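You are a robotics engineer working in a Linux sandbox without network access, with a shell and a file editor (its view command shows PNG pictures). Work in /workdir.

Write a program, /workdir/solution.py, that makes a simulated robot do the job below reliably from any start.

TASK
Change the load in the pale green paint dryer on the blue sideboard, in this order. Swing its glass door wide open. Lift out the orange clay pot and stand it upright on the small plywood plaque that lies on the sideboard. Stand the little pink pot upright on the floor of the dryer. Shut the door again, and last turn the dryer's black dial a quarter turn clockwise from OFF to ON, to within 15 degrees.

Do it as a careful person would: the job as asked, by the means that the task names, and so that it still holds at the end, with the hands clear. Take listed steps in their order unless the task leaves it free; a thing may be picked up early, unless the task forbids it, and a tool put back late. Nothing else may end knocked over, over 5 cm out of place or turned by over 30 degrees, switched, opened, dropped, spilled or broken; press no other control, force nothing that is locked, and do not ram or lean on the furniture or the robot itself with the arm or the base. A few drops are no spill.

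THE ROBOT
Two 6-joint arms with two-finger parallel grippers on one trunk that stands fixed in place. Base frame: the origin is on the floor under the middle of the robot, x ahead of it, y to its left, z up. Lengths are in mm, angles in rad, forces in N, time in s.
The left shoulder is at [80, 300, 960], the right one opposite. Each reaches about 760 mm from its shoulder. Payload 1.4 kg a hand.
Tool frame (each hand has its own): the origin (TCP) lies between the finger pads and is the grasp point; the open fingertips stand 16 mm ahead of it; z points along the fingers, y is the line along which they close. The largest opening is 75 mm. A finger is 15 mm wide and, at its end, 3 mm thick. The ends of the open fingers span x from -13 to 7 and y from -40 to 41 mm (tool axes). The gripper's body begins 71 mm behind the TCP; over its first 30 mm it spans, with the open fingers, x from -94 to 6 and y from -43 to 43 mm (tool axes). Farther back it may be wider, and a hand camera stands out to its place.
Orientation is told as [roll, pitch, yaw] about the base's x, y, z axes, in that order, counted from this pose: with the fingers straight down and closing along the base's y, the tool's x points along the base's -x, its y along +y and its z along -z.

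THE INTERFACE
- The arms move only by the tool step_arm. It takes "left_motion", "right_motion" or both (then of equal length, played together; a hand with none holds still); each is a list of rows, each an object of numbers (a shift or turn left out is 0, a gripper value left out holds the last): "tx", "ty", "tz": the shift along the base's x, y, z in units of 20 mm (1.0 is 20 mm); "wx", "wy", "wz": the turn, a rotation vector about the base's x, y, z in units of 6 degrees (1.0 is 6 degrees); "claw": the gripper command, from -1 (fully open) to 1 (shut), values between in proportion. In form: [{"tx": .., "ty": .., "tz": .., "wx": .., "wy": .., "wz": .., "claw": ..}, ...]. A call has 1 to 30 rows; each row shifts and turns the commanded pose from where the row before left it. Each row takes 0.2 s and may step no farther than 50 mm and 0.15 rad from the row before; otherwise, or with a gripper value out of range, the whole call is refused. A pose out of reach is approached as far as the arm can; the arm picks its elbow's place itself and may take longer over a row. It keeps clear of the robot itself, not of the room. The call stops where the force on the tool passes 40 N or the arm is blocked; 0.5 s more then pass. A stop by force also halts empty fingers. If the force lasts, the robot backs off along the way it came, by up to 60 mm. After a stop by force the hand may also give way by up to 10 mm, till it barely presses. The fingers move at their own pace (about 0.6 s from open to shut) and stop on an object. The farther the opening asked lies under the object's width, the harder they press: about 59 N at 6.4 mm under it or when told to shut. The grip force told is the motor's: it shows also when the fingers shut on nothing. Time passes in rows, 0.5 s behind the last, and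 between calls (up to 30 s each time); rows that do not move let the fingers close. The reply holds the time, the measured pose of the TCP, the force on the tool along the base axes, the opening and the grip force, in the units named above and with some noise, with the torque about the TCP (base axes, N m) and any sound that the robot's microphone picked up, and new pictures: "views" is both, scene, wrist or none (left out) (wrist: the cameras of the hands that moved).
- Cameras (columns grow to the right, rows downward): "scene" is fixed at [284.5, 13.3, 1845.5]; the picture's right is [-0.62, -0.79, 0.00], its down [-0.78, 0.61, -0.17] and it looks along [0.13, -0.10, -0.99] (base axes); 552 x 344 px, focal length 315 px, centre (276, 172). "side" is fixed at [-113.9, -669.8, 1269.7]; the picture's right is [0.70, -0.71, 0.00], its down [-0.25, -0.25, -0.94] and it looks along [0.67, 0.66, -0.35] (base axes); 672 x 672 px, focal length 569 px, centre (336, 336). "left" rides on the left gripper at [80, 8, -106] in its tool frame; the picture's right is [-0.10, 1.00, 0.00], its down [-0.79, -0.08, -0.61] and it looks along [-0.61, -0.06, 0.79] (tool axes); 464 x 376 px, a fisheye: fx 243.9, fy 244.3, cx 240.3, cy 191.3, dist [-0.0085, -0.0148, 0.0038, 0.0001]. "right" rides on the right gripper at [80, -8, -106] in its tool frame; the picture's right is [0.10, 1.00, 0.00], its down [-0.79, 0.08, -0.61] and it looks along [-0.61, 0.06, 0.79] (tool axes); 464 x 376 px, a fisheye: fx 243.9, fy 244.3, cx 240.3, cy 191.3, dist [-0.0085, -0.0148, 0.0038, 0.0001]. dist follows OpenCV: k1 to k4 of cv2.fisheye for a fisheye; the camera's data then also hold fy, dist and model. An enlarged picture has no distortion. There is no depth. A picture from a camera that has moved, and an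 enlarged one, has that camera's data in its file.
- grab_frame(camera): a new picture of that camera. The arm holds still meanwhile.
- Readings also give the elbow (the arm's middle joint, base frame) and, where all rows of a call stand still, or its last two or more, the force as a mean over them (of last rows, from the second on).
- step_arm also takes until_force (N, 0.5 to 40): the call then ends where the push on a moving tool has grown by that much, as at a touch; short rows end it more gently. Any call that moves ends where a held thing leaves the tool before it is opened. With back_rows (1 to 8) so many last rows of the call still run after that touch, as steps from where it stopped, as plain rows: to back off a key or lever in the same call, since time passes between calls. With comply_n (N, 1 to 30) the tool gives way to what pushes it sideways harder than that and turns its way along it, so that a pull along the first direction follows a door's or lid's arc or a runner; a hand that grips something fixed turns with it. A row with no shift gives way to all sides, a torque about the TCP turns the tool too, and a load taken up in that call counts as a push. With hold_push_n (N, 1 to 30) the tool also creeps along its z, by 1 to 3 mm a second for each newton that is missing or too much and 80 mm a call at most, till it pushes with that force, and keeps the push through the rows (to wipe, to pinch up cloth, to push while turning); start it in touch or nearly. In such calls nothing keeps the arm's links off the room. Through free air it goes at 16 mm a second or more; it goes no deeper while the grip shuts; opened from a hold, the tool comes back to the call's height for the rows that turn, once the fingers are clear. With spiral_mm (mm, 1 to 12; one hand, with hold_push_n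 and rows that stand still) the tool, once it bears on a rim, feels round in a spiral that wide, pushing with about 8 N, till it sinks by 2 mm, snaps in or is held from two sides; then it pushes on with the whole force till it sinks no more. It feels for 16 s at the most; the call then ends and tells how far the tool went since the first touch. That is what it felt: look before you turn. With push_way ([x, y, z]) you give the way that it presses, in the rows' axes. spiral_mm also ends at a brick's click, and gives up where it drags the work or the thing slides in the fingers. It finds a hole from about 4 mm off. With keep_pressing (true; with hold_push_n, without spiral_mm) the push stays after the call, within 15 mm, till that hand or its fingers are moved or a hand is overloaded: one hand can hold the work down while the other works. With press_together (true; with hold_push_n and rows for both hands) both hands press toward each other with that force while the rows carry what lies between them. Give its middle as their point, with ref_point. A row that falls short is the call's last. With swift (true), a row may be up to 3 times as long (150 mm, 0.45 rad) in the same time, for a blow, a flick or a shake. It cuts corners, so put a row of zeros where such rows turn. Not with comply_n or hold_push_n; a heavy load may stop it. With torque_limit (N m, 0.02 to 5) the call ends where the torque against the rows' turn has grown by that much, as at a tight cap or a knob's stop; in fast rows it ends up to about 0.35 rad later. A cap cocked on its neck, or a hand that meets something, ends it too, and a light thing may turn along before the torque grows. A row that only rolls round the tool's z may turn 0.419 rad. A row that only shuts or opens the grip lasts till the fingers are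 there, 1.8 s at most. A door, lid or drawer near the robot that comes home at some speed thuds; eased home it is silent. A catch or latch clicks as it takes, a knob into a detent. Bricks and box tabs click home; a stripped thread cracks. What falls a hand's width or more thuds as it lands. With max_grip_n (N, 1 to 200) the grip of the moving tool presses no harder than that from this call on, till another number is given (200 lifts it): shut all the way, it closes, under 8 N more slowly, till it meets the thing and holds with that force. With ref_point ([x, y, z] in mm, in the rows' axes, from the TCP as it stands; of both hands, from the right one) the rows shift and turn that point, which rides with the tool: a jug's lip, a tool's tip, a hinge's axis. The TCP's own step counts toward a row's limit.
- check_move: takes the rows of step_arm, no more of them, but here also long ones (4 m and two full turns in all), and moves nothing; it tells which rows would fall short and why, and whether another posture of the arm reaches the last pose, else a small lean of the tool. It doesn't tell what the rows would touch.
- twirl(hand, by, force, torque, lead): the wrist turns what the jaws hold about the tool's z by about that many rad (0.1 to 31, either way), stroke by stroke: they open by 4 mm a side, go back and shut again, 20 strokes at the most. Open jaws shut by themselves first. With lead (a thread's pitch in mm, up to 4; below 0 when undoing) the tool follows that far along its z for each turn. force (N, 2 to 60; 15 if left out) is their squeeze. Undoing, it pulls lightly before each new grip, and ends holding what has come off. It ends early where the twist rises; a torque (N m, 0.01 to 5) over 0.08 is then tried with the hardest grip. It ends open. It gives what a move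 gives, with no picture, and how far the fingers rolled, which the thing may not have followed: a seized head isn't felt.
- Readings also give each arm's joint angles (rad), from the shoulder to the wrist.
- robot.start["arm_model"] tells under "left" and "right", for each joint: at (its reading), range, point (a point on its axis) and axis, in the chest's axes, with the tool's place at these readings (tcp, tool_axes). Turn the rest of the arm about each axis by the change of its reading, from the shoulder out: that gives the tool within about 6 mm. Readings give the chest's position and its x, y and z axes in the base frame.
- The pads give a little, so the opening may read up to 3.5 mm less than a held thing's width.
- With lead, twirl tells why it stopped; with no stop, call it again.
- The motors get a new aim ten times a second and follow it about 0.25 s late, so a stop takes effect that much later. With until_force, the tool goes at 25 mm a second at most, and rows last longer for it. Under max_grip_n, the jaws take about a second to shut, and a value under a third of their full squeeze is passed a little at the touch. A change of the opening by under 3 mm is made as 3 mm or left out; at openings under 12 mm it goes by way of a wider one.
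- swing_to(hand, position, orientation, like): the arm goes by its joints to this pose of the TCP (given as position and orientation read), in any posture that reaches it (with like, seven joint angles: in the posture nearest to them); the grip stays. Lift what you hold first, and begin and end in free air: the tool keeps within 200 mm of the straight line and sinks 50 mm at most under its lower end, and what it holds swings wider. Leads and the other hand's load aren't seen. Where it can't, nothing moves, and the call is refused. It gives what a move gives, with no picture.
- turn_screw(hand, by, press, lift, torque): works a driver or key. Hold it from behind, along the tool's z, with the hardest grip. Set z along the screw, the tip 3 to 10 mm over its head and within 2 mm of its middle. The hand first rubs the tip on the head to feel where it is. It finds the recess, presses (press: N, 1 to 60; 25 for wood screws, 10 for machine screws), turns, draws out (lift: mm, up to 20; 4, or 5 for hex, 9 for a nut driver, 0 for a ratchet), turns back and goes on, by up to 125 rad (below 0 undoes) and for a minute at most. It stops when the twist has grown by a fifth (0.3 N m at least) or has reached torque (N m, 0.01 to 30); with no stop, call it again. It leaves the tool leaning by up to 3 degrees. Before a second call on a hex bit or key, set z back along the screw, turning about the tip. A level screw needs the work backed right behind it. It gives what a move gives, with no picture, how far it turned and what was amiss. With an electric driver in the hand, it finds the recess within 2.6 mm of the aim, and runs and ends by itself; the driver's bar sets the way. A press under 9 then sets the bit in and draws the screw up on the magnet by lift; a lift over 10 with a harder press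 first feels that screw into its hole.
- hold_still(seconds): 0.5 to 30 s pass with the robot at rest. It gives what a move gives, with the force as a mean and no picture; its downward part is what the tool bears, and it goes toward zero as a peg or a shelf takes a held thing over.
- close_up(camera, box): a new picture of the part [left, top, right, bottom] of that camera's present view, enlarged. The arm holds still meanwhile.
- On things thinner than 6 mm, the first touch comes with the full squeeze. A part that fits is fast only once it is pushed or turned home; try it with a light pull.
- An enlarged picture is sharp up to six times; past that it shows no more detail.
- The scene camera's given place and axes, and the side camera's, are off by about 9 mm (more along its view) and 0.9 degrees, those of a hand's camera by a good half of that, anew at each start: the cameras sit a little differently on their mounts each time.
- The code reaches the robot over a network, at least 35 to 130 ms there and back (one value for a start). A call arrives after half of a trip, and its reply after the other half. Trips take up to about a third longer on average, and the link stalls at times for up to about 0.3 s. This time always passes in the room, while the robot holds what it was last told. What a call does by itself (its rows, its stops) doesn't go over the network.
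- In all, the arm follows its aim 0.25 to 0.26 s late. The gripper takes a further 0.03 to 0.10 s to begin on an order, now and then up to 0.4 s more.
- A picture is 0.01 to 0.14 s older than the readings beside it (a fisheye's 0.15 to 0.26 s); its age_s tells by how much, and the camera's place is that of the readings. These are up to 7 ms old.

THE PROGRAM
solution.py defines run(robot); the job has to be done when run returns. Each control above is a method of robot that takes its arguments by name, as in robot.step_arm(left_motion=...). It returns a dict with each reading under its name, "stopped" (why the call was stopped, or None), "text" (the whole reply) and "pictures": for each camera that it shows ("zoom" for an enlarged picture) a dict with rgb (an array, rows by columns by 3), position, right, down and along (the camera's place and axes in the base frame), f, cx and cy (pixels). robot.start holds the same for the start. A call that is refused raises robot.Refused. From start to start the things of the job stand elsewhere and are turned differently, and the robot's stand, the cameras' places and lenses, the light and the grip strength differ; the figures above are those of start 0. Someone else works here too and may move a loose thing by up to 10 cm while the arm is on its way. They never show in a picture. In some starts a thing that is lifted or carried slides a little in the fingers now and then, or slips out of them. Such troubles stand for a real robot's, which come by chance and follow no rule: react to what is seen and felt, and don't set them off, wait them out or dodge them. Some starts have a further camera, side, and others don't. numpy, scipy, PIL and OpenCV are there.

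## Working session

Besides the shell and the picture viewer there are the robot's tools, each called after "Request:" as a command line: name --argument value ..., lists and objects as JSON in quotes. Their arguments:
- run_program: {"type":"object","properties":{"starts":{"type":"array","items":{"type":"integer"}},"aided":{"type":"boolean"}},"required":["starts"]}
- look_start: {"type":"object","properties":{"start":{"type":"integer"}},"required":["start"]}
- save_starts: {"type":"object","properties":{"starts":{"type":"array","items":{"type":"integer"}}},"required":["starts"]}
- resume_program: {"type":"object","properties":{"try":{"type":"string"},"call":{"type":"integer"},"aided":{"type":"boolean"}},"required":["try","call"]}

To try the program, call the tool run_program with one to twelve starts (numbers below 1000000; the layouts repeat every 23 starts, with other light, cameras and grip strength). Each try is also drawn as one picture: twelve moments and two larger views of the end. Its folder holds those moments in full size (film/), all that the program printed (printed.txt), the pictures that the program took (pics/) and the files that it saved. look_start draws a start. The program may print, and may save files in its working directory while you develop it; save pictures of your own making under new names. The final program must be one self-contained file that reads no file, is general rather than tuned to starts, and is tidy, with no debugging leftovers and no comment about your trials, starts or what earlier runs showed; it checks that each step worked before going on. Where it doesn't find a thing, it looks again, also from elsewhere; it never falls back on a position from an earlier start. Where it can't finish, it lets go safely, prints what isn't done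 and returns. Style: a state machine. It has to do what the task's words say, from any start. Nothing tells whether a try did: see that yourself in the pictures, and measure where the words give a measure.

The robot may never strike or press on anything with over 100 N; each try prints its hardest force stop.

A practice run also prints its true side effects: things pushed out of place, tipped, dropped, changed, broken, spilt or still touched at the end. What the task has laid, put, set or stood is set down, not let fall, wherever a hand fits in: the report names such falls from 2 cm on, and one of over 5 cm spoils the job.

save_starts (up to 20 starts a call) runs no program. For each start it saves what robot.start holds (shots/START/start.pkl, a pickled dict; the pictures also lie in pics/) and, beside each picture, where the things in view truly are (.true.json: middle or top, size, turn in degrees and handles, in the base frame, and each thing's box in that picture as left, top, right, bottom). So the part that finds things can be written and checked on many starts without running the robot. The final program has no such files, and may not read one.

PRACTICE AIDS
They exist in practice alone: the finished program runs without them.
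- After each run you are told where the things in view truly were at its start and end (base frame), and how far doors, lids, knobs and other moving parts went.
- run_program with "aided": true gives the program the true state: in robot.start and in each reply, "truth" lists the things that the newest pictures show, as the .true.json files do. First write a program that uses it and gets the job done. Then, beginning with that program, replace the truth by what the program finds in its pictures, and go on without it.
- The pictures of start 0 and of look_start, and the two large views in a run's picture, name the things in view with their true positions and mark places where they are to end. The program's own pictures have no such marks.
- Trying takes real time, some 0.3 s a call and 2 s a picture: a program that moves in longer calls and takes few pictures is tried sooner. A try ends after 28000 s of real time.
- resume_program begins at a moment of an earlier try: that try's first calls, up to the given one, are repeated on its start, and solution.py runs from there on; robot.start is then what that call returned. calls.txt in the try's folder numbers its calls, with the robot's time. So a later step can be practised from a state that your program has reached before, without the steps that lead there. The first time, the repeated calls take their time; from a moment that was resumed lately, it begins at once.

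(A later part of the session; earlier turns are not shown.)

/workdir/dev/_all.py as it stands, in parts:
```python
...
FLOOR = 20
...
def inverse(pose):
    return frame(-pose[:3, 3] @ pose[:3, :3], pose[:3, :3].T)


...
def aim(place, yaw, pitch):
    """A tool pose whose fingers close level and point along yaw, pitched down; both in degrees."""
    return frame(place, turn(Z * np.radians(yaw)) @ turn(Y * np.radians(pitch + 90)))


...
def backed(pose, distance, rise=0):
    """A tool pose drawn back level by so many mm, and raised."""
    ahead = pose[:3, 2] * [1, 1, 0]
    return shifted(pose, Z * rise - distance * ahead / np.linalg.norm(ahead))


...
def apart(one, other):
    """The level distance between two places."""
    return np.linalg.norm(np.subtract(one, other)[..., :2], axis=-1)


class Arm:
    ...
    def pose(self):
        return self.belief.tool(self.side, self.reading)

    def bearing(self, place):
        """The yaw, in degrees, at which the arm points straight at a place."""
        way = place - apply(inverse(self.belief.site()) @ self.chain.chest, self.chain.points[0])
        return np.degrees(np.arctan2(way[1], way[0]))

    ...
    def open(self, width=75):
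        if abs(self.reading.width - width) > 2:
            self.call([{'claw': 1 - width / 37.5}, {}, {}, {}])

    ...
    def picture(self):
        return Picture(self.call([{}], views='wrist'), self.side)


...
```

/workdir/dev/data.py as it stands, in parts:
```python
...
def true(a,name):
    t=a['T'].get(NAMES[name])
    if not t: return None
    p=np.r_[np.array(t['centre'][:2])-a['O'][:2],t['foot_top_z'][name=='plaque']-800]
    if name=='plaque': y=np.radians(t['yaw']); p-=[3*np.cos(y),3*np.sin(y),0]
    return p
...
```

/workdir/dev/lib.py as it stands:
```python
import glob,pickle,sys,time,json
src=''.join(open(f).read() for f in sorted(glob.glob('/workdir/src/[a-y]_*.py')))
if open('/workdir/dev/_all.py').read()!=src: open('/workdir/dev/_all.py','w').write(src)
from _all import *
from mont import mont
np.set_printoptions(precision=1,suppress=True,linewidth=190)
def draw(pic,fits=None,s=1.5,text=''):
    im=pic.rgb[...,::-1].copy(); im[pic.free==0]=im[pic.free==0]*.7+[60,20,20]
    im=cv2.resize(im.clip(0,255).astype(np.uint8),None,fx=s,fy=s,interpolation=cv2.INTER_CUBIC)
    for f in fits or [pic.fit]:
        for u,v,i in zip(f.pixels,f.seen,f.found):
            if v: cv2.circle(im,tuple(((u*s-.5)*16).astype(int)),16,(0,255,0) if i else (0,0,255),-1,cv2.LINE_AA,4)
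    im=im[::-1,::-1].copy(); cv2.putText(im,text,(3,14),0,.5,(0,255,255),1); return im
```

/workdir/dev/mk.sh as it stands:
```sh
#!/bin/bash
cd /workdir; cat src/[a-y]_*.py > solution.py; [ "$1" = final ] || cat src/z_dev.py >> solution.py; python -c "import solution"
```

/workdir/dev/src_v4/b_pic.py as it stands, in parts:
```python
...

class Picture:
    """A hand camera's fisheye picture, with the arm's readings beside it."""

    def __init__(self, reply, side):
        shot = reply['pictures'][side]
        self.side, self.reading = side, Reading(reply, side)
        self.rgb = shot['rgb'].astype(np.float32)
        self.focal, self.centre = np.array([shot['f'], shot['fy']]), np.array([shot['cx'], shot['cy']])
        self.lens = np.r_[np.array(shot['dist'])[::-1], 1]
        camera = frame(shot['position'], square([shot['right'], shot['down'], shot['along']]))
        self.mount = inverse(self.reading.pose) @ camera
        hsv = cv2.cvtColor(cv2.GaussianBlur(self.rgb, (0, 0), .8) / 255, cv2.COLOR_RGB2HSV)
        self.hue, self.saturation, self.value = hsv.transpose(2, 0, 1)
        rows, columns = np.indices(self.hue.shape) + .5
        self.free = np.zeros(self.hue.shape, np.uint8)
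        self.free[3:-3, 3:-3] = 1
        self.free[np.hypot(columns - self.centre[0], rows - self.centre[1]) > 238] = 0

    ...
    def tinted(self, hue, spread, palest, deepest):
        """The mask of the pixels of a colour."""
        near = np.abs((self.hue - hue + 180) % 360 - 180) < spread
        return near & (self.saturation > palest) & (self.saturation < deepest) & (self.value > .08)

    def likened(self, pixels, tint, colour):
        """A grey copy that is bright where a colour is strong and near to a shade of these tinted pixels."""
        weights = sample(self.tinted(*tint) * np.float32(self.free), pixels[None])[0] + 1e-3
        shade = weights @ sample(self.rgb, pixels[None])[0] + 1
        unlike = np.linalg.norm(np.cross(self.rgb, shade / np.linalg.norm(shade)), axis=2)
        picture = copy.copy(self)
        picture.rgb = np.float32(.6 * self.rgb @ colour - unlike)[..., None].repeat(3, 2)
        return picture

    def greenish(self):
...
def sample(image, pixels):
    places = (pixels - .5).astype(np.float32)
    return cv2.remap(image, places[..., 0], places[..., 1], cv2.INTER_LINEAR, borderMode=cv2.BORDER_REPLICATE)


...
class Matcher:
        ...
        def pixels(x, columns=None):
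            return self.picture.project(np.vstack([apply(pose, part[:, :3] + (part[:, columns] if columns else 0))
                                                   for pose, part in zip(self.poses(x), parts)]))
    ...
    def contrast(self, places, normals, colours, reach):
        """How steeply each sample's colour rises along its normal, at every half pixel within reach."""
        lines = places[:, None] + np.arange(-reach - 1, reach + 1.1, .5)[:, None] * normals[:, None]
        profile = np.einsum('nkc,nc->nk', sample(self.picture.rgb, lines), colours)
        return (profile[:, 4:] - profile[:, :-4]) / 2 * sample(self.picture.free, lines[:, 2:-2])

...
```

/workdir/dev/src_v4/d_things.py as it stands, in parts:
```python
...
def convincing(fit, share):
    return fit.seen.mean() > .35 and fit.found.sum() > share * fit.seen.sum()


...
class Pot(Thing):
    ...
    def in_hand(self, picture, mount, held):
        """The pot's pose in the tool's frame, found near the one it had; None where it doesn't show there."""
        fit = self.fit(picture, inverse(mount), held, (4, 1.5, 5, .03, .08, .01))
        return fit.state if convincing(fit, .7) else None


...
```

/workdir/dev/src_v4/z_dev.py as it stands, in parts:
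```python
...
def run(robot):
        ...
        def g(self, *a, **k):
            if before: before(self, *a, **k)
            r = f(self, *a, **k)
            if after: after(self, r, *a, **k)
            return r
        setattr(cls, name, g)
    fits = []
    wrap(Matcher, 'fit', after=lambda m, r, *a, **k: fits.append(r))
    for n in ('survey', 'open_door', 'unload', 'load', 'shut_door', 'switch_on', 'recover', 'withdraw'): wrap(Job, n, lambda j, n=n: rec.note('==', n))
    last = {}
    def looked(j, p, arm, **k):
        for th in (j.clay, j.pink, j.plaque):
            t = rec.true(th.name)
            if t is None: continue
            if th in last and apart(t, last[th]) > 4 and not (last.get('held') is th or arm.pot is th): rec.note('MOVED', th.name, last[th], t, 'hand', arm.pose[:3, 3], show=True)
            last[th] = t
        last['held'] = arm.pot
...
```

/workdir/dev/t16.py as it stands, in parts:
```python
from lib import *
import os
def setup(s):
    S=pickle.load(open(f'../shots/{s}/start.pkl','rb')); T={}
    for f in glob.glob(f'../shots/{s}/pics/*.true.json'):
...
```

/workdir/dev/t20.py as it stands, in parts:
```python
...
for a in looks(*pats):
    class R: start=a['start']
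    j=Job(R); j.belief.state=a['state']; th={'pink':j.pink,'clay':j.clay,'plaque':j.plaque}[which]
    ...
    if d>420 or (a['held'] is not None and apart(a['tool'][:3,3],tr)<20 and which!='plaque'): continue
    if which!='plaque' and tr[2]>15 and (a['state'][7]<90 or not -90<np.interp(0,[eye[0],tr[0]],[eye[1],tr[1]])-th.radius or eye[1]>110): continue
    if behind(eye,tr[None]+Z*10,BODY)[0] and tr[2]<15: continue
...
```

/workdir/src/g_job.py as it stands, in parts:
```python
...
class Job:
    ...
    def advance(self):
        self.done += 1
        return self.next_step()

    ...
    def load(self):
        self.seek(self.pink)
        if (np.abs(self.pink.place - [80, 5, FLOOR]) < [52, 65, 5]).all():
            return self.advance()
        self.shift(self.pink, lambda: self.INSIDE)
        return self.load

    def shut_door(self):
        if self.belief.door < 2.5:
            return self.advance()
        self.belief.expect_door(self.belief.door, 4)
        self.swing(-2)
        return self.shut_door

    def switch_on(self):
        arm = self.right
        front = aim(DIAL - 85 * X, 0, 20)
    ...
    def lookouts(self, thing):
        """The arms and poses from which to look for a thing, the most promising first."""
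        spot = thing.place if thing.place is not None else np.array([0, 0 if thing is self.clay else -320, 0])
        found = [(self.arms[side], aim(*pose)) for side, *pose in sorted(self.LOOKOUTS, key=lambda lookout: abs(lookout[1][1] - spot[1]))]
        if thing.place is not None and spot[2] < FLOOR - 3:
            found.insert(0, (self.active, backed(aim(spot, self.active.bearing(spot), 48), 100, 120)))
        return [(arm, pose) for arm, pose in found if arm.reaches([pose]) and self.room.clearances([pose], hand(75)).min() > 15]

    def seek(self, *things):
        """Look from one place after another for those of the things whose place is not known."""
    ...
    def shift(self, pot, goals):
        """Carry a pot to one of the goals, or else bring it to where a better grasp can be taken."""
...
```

View /workdir/dev/ih_still.png

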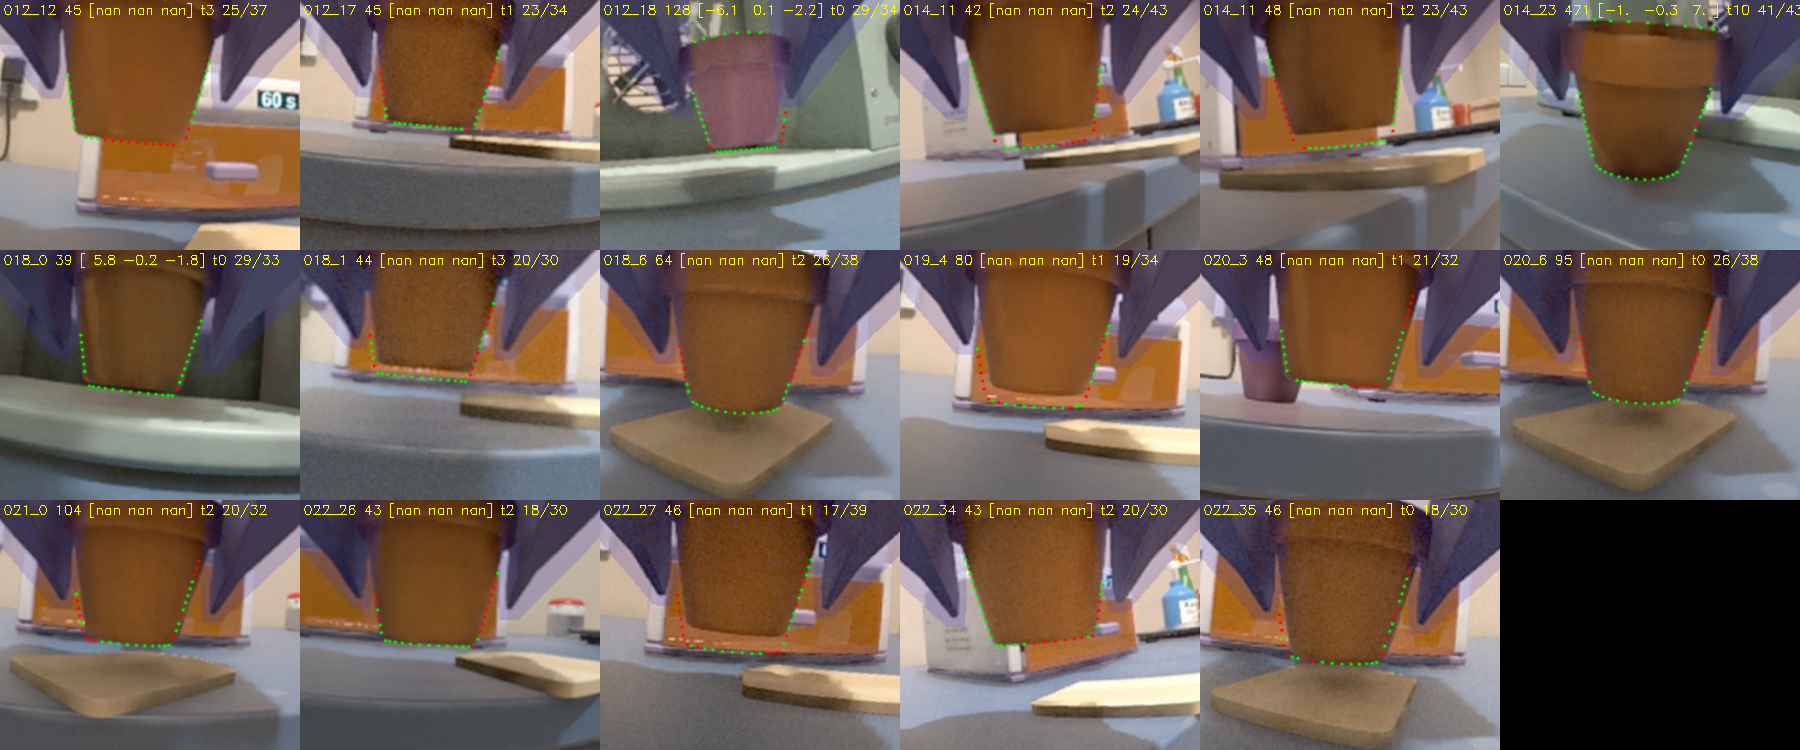

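View /workdir/dev/ih_slid.png

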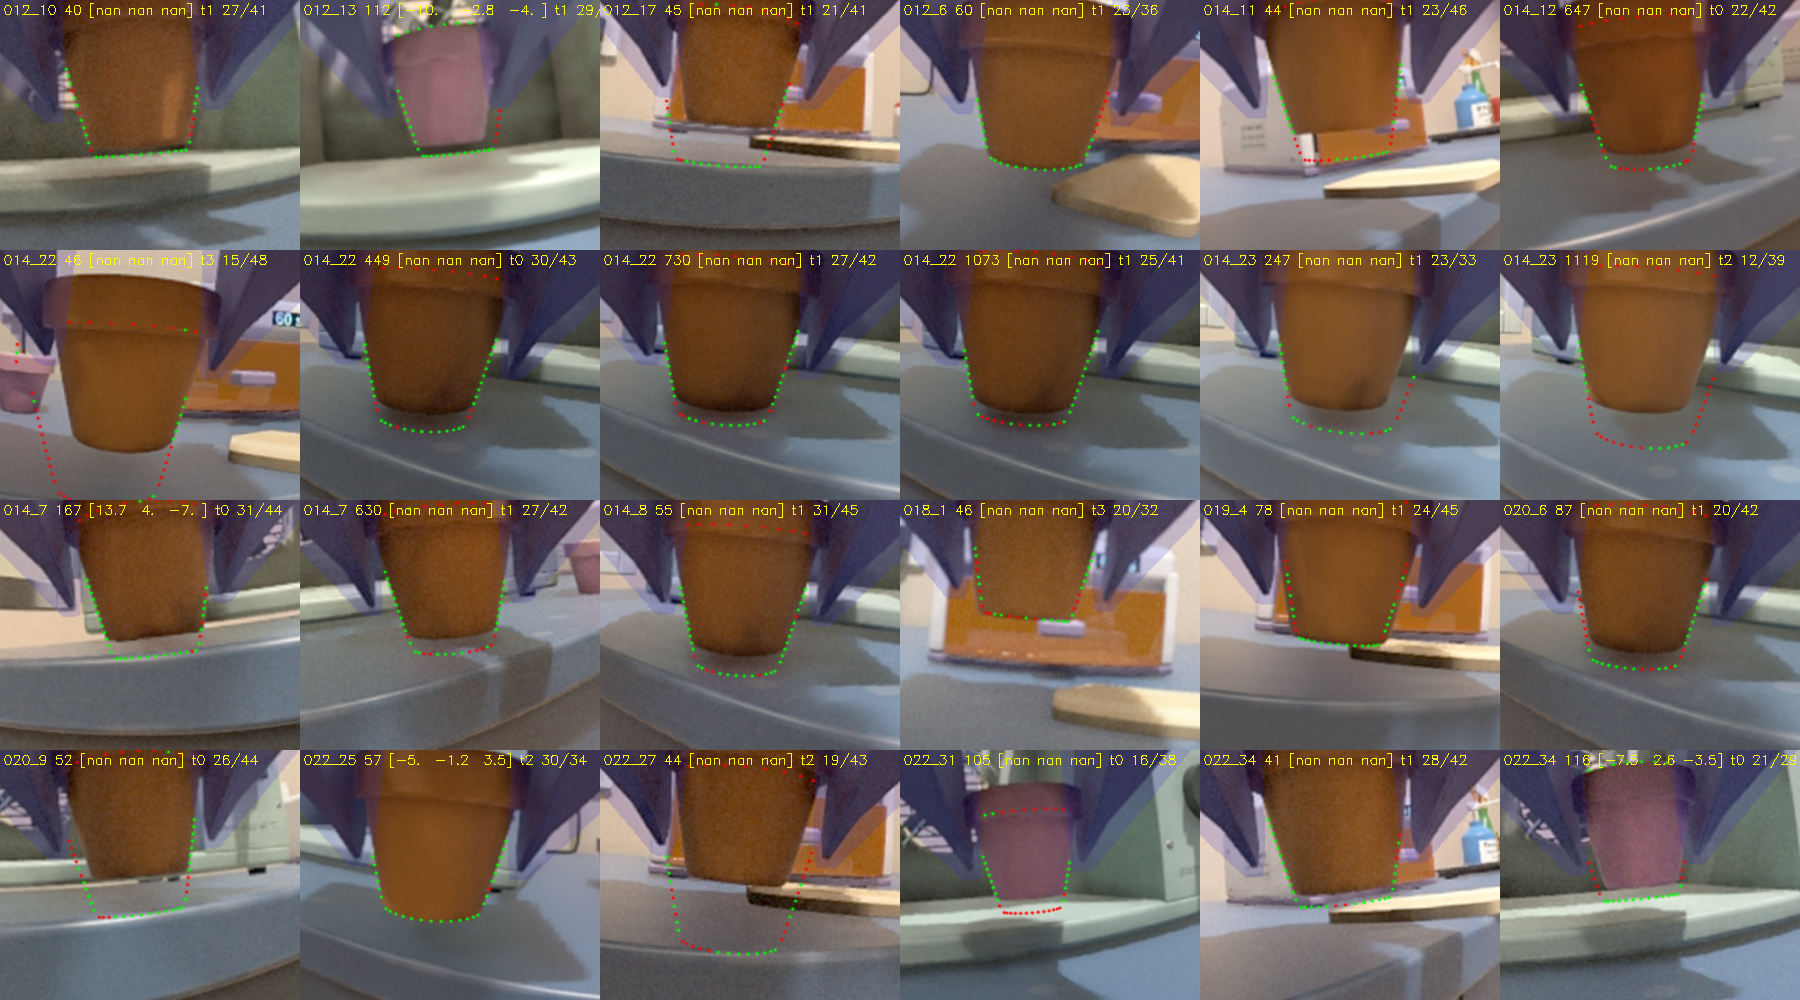

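```bash
cd /workdir; python - <<'E'
def sub(f,a,b):
    s=open(f).read(); assert s.count(a)==1,(f,a,s.count(a)); open(f,'w').write(s.replace(a,b))
sub('src/b_pic.py','''        weights = sample(self.tinted(*tint) * np.float32(self.free), pixels[None])[0] + 1e-3
''','''        tinted = self.tinted(*tint)
        weights = sample(tinted * np.float32(self.free), pixels[None])[0] + 1e-3
''')
sub('src/b_pic.py','''        picture.rgb = np.float32(.6 * self.rgb @ colour - unlike)[..., None].repeat(3, 2)
''','''        picture.rgb = np.float32(.6 * self.rgb @ colour - unlike)[..., None].repeat(3, 2)
        picture.telling = np.uint8(ndimage.binary_dilation(tinted, iterations=GATE))
''')
sub('src/b_pic.py','''        self.free = np.zeros(self.hue.shape, np.uint8)
''','''        self.free, self.telling = np.zeros(self.hue.shape, np.uint8), 1
''')
sub('src/b_pic.py','''sample(self.picture.free, lines[:, 2:-2])''','''sample(self.picture.free & self.picture.telling, lines[:, 2:-2])''')
sub('src/b_pic.py','''class Picture:''','''import os
GATE = int(os.environ.get('GATE', 3)); WIDE = float(os.environ.get('WIDE', 2.2))
class Picture:''')
sub('src/d_things.py','''        fit = self.fit(picture, inverse(mount), held, (4, 1.5, 5, .03, .08, .01))
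        return fit.state if convincing(fit, .7) else None
''','''        near, far = (self.fit(picture, inverse(mount), held, (4 * scale, 1.5, 5 * scale, .03, .08, .01)) for scale in (1, WIDE))
        fit = far if far.found.sum() > near.found.sum() + 3 else near
        return fit.state if convincing(fit, .7) else None
''')
E
cd dev; python -c "import lib"; for g in 1 2 3; do echo GATE $g; GATE=$g python t33.py still & GATE=$g python t33.py slid; wait; done
```

```text
GATE 1
still clay 1006 none 30 >4 16 >6 3 >10 0 mean [0.6 0.2 1. ] std [1.1 0.8 1. ]
still pink 203 none 2 >4 7 >6 0 >10 0 mean [1.5 0.1 0.5] std [1.3 1.  0.8]
slid clay 1006 none 48 >4 40 >6 10 >10 1 mean [0.6 0.2 1. ] std [1.5 0.8 1.1]
slid pink 203 none 2 >4 24 >6 6 >10 1 mean [1.8 0.1 0.4] std [2.2 1.2 1. ]
GATE 2
still clay 1006 none 38 >4 13 >6 4 >10 0 mean [0.1 0.1 1. ] std [1.1 0.7 1. ]
still pink 203 none 1 >4 2 >6 0 >10 0 mean [0.7 0.1 0.5] std [1.2 0.8 0.8]
slid clay 1006 none 60 >4 41 >6 10 >10 2 mean [0.2 0.1 1. ] std [1.6 0.8 1.1]
slid pink 203 none 4 >4 14 >6 4 >10 1 mean [1.  0.1 0.4] std [2.2 1.  1. ]
GATE 3
still clay 1006 none 41 >4 17 >6 3 >10 0 mean [0.1 0.1 1. ] std [1.2 0.7 1. ]
still pink 203 none 1 >4 4 >6 0 >10 0 mean [0.4 0.1 0.5] std [1.2 0.8 0.9]
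slid clay 1006 none 61 >4 44 >6 16 >10 0 mean [0.1 0.1 1. ] std [1.6 0.8 1.1]
slid pink 203 none 1 >4 21 >6 4 >10 1 mean [0.6 0.1 0.4] std [2.3 1.  1. ]
```

```bash
cd /workdir/dev; sed -i "s/a\['state'\]\[7\]<90/a['state'][8]<90/" t20.py; python - <<'E'
s=open('data.py').read()
s=s.replace("    if name=='plaque': y=","    d=a['T']['dryer dial']['pivot']; p[:2]-=(np.array(d)+[0,130,-80]-a['O'])[:2]\n    if name=='plaque': y=")
open('data.py','w').write(s)
E
for w in clay pink plaque; do for m in known new; do (GATE=2 python t20.py $w $m '021*' '022*' | head -1 | sed 's/^/g2 /') & (GATE=60 python t20.py $w $m '021*' '022*' | head -1| sed 's/^/off /'); wait; done; done
```

```text
Traceback (most recent call last):
Traceback (most recent call last):
  File "/workdir/dev/t20.py", line 6, in <module>
    j=Job(R); j.belief.state=a['state']; th={'pink':j.pink,'clay':j.clay,'plaque':j.plaque}[which]
  File "/workdir/dev/_all.py", line 1091, in __init__
    self.faults = Trouble, robot.Refused, ValueError
                           ^^^^^^^^^^^^^
  File "/workdir/dev/t20.py", line 6, in <module>
    j=Job(R); j.belief.state=a['state']; th={'pink':j.pink,'clay':j.clay,'plaque':j.plaque}[which]
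  File "/workdir/dev/_all.py", line 1091, in __init__
    self.faults = Trouble, robot.Refused, ValueError
                           ^^^^^^^^^^^^^
AttributeError: type object 'R' has no attribute 'Refused'
AttributeError: type object 'R' has no attribute 'Refused'
Traceback (most recent call last):
  File "/workdir/dev/t20.py", line 6, in <module>
    j=Job(R); j.belief.state=a['state']; th={'pink':j.pink,'clay':j.clay,'plaque':j.plaque}[which]
  File "/workdir/dev/_all.py", line 1091, in __init__
    self.faults = Trouble, robot.Refused, ValueError
                           ^^^^^^^^^^^^^
AttributeError: type object 'R' has no attribute 'Refused'
Traceback (most recent call last):
  File "/workdir/dev/t20.py", line 6, in <module>
    j=Job(R); j.belief.state=a['state']; th={'pink':j.pink,'clay':j.clay,'plaque':j.plaque}[which]
  File "/workdir/dev/_all.py", line 1091, in __init__
    self.faults = Trouble, robot.Refused, ValueError
                           ^^^^^^^^^^^^^
AttributeError: type object 'R' has no attribute 'Refused'
Traceback (most recent call last):
  File "/workdir/dev/t20.py", line 6, in <module>
    j=Job(R); j.belief.state=a['state']; th={'pink':j.pink,'clay':j.clay,'plaque':j.plaque}[which]
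  File "/workdir/dev/_all.py", line 1091, in __init__
    self.faults = Trouble, robot.Refused, ValueError
                           ^^^^^^^^^^^^^
AttributeError: type object 'R' has no attribute 'Refused'
Traceback (most recent call last):
  File "/workdir/dev/t20.py", line 6, in <module>
    j=Job(R); j.belief.state=a['state']; th={'pink':j.pink,'clay':j.clay,'plaque':j.plaque}[which]
  File "/workdir/dev/_all.py", line 1091, in __init__
    self.faults = Trouble, robot.Refused, ValueError
                           ^^^^^^^^^^^^^
AttributeError: type object 'R' has no attribute 'Refused'
Traceback (most recent call last):
  File "/workdir/dev/t20.py", line 6, in <module>
    j=Job(R); j.belief.state=a['state']; th={'pink':j.pink,'clay':j.clay,'plaque':j.plaque}[which]
  File "/workdir/dev/_all.py", line 1091, in __init__
    self.faults = Trouble, robot.Refused, ValueError
                           ^^^^^^^^^^^^^
AttributeError: type object 'R' has no attribute 'Refused'
Traceback (most recent call last):
  File "/workdir/dev/t20.py", line 6, in <module>
    j=Job(R); j.belief.state=a['state']; th={'pink':j.pink,'clay':j.clay,'plaque':j.plaque}[which]
  File "/workdir/dev/_all.py", line 1091, in __init__
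    self.faults = Trouble, robot.Refused, ValueError
                           ^^^^^^^^^^^^^
AttributeError: type object 'R' has no attribute 'Refused'
Traceback (most recent call last):
  File "/workdir/dev/t20.py", line 6, in <module>
    j=Job(R); j.belief.state=a['state']; th={'pink':j.pink,'clay':j.clay,'plaque':j.plaque}[which]
  File "/workdir/dev/_all.py", line 1091, in __init__
    self.faults = Trouble, robot.Refused, ValueError
                           ^^^^^^^^^^^^^
AttributeError: type object 'R' has no attribute 'Refused'
Traceback (most recent call last):
  File "/workdir/dev/t20.py", line 6, in <module>
    j=Job(R); j.belief.state=a['state']; th={'pink':j.pink,'clay':j.clay,'plaque':j.plaque}[which]
  File "/workdir/dev/_all.py", line 1091, in __init__
    self.faults = Trouble, robot.Refused, ValueError
                           ^^^^^^^^^^^^^
AttributeError: type object 'R' has no attribute 'Refused'
Traceback (most recent call last):
  File "/workdir/dev/t20.py", line 6, in <module>
    j=Job(R); j.belief.state=a['state']; th={'pink':j.pink,'clay':j.clay,'plaque':j.plaque}[which]
  File "/workdir/dev/_all.py", line 1091, in __init__
    self.faults = Trouble, robot.Refused, ValueError
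                           ^^^^^^^^^^^^^
AttributeError: type object 'R' has no attribute 'Refused'
Traceback (most recent call last):
  File "/workdir/dev/t20.py", line 6, in <module>
    j=Job(R); j.belief.state=a['state']; th={'pink':j.pink,'clay':j.clay,'plaque':j.plaque}[which]
  File "/workdir/dev/_all.py", line 1091, in __init__
    self.faults = Trouble, robot.Refused, ValueError
                           ^^^^^^^^^^^^^
AttributeError: type object 'R' has no attribute 'Refused'
```

```bash
cd /workdir/dev; sed -i "s/class R: start=a\['start'\]/class R: start=a['start']; Refused=KeyError/" t20.py; export OMP_NUM_THREADS=1 OPENBLAS_NUM_THREADS=1
for w in clay pink plaque; do for m in known new; do (GATE=2 python t20.py $w $m '021*' '022*' 2>&1| head -1 | sed 's/^/g2 /') & (GATE=60 python t20.py $w $m '021*' '022*' 2>&1| head -1| sed 's/^/off /'); wait; done; done
```

```text
g2 clay known 173 missed 1 >5: 2 >10: 0 mean [ 0.4 -0.2 -0.1] std [1.6 1.  0.5]
off clay known 173 missed 2 >5: 1 >10: 0 mean [ 0.3 -0.1 -0.1] std [1.6 1.  0.5]
g2 clay new 173 missed 2 >5: 22 >10: 0 mean [ 0.9 -0.2 -0.1] std [2.7 1.8 0.7]
off clay new 173 missed 3 >5: 16 >10: 0 mean [ 0.8 -0.3 -0.2] std [2.3 1.8 0.7]
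g2 pink known 233 missed 5 >5: 5 >10: 0 mean [-0.2  0.   0.1] std [1.3 1.5 0.6]
off pink known 233 missed 1 >5: 5 >10: 0 mean [-0.4  0.   0.1] std [1.3 1.5 0.6]
g2 pink new 233 missed 14 >5: 50 >10: 9 mean [ 0.4 -0.1  0.1] std [4.4 6.3 1. ]
off pink new 233 missed 3 >5: 47 >10: 7 mean [-0.2 -0.   0.1] std [4.1 5.9 1. ]
g2 plaque known 99 missed 36 >5: 0 >10: 0 mean [-0.3 -0.2  0.5] std [1.  0.9 0.6]
off plaque known 99 missed 35 >5: 0 >10: 0 mean [-0.5  0.   0.6] std [1.2 1.  0.9]
g2 plaque new 99 missed 38 >5: 0 >10: 0 mean [-0.7  0.   0.9] std [1.2 1.  0.8]
off plaque new 99 missed 38 >5: 4 >10: 2 mean [-0.9  0.3  1.1] std [2.5 4.6 1. ]
```

```bash
cd /workdir; cp dev/src_v4/b_pic.py src/b_pic.py; python - <<'E'
def sub(f,a,b):
    s=open(f).read(); assert s.count(a)==1,(f,a,s.count(a)); open(f,'w').write(s.replace(a,b))
sub('src/b_pic.py','''        self.free = np.zeros(self.hue.shape, np.uint8)
''','''        self.free, self.telling = np.zeros(self.hue.shape, np.uint8), True
''')
sub('src/b_pic.py','''sample(self.picture.free, lines[:, 2:-2])''','''sample(self.picture.free & self.picture.telling, lines[:, 2:-2])''')
sub('src/b_pic.py','''    def likened(self''','''    def beside(self, tint):
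        """A copy of the picture in which edges count only next to a colour."""
        picture = copy.copy(self)
        picture.telling = ndimage.binary_dilation(self.tinted(*tint), iterations=2)
        return picture

    def likened(self''')
sub('src/d_things.py','''        near, far = (self.fit(picture, inverse(mount), held, (4 * scale, 1.5, 5 * scale, .03, .08, .01)) for scale in (1, WIDE))
''','''        picture = picture.beside(self.tint)
        near, far = (self.fit(picture, inverse(mount), held, (x, 1.5, z, .03, .08, .01)) for x, z in ((4, 5), (9, 11)))
''')
E
cd dev; python -c "import lib"; python t33.py still & python t33.py log; wait; grep -h "Trouble\|TROUBLE" -B12 ../runs/022_start34/notes.txt | cut -c1-170 | head -40
```

```text
log clay 1006 none 65 >4 18 >6 6 >10 0 mean [0.2 0.1 1. ] std [1.2 0.8 1. ]
log pink 203 none 1 >4 4 >6 0 >10 0 mean [0.8 0.1 0.4] std [1.2 0.9 0.9]
still clay 1006 none 38 >4 12 >6 4 >10 0 mean [0.1 0.1 1. ] std [1.1 0.7 1. ]
still pink 203 none 1 >4 2 >6 0 >10 0 mean [0.7 0.1 0.5] std [1.2 0.8 0.8]
[41 92s]    sight pink pot [  24.7 -217.1    0.3] true [  25. -217.    0.] err [-0.3 -0.1  0.3]
[41 92s]    sight plaque None true [ -60.1 -332.2    6. ] err None
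[41 92s] peek
[43 94s] look left 107 157 [ -62.6 -272.4   62.5] w 63.6 F [ 0.2  0.3 -2.9] door 105.8 105.3
[43 94s]    held [21.9 -1.3  9. ] at [ -65.1 -272.    39. ] lean [-0.6  0.5] true [ -62. -273.   37.] 2
[43 94s]    sight plaque [ -62.5 -331.1    8. ] true [ -60.1 -332.2    6. ] err [-2.4  1.1  2. ]
[44 97s]       miss [ 0.1 -0.9  0.6]
[45 98s] look left 69 87 [ -58.9 -330.3   40.9] w 63.6 F [-5.9  8.2  0.5] door 105.8 105.3
[45 98s] SLID orange pot [-2.1 -1.   3.7 -0.  -1.7 -0. ] err [-1.5 -1.   2.4]
[45 98s]    held [19.8 -2.3 12.7] at [ -59.5 -333.    17.4] lean [-1.   1.1] true [ -58. -332.   15.] 1
[45 98s]    sight pink pot None true [  25. -217.    0.] err None
[45 98s]    sight plaque [ -62.  -330.6    7.7] true [ -60.1 -332.2    6. ] err [-1.9  1.6  1.7]
[45 98s] TROUBLE the orange pot cannot be set down as it is held
```

```bash
cd /workdir; python - <<'E'
def sub(f,a,b):
    s=open(f).read(); assert s.count(a)==1,(f,a,s.count(a)); open(f,'w').write(s.replace(a,b))
sub('src/g_job.py','''        if (np.abs(self.pink.place - [80, 5, FLOOR]) < [52, 65, 5]).all():
            return self.advance()
        self.shift(self.pink, lambda: self.INSIDE)
        return self.load
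''','''        if (np.abs(self.pink.place - [80, 5, FLOOR]) < [52, 65, 5]).all():
            return self.review
        self.shift(self.pink, lambda: self.INSIDE)
        return self.load

    def review(self):
        """Before the door is shut, see that the orange pot still stands on the plaque."""
        self.clay.known = False
        self.seek(self.clay)
        if apart(self.clay.place, self.plaque.place) < 20:
            return self.advance()
        self.plaque.known, self.done = False, 1
        return self.unload
''')
sub('src/g_job.py','''            found.insert(0, (self.active, backed(aim(spot, self.active.bearing(spot), 48), 100, 120)))
''','''            nearest = min(self.arms.values(), key=lambda arm: apart(arm.pose[:3, 3], spot))
            found.insert(0, (nearest, backed(aim(spot, nearest.bearing(spot), 48), 100, 120)))
''')
sub('src/z_dev.py',"'load', 'shut_door'","'load', 'review', 'shut_door'")
E
dev/mk.sh
```

```text
(no output)
```

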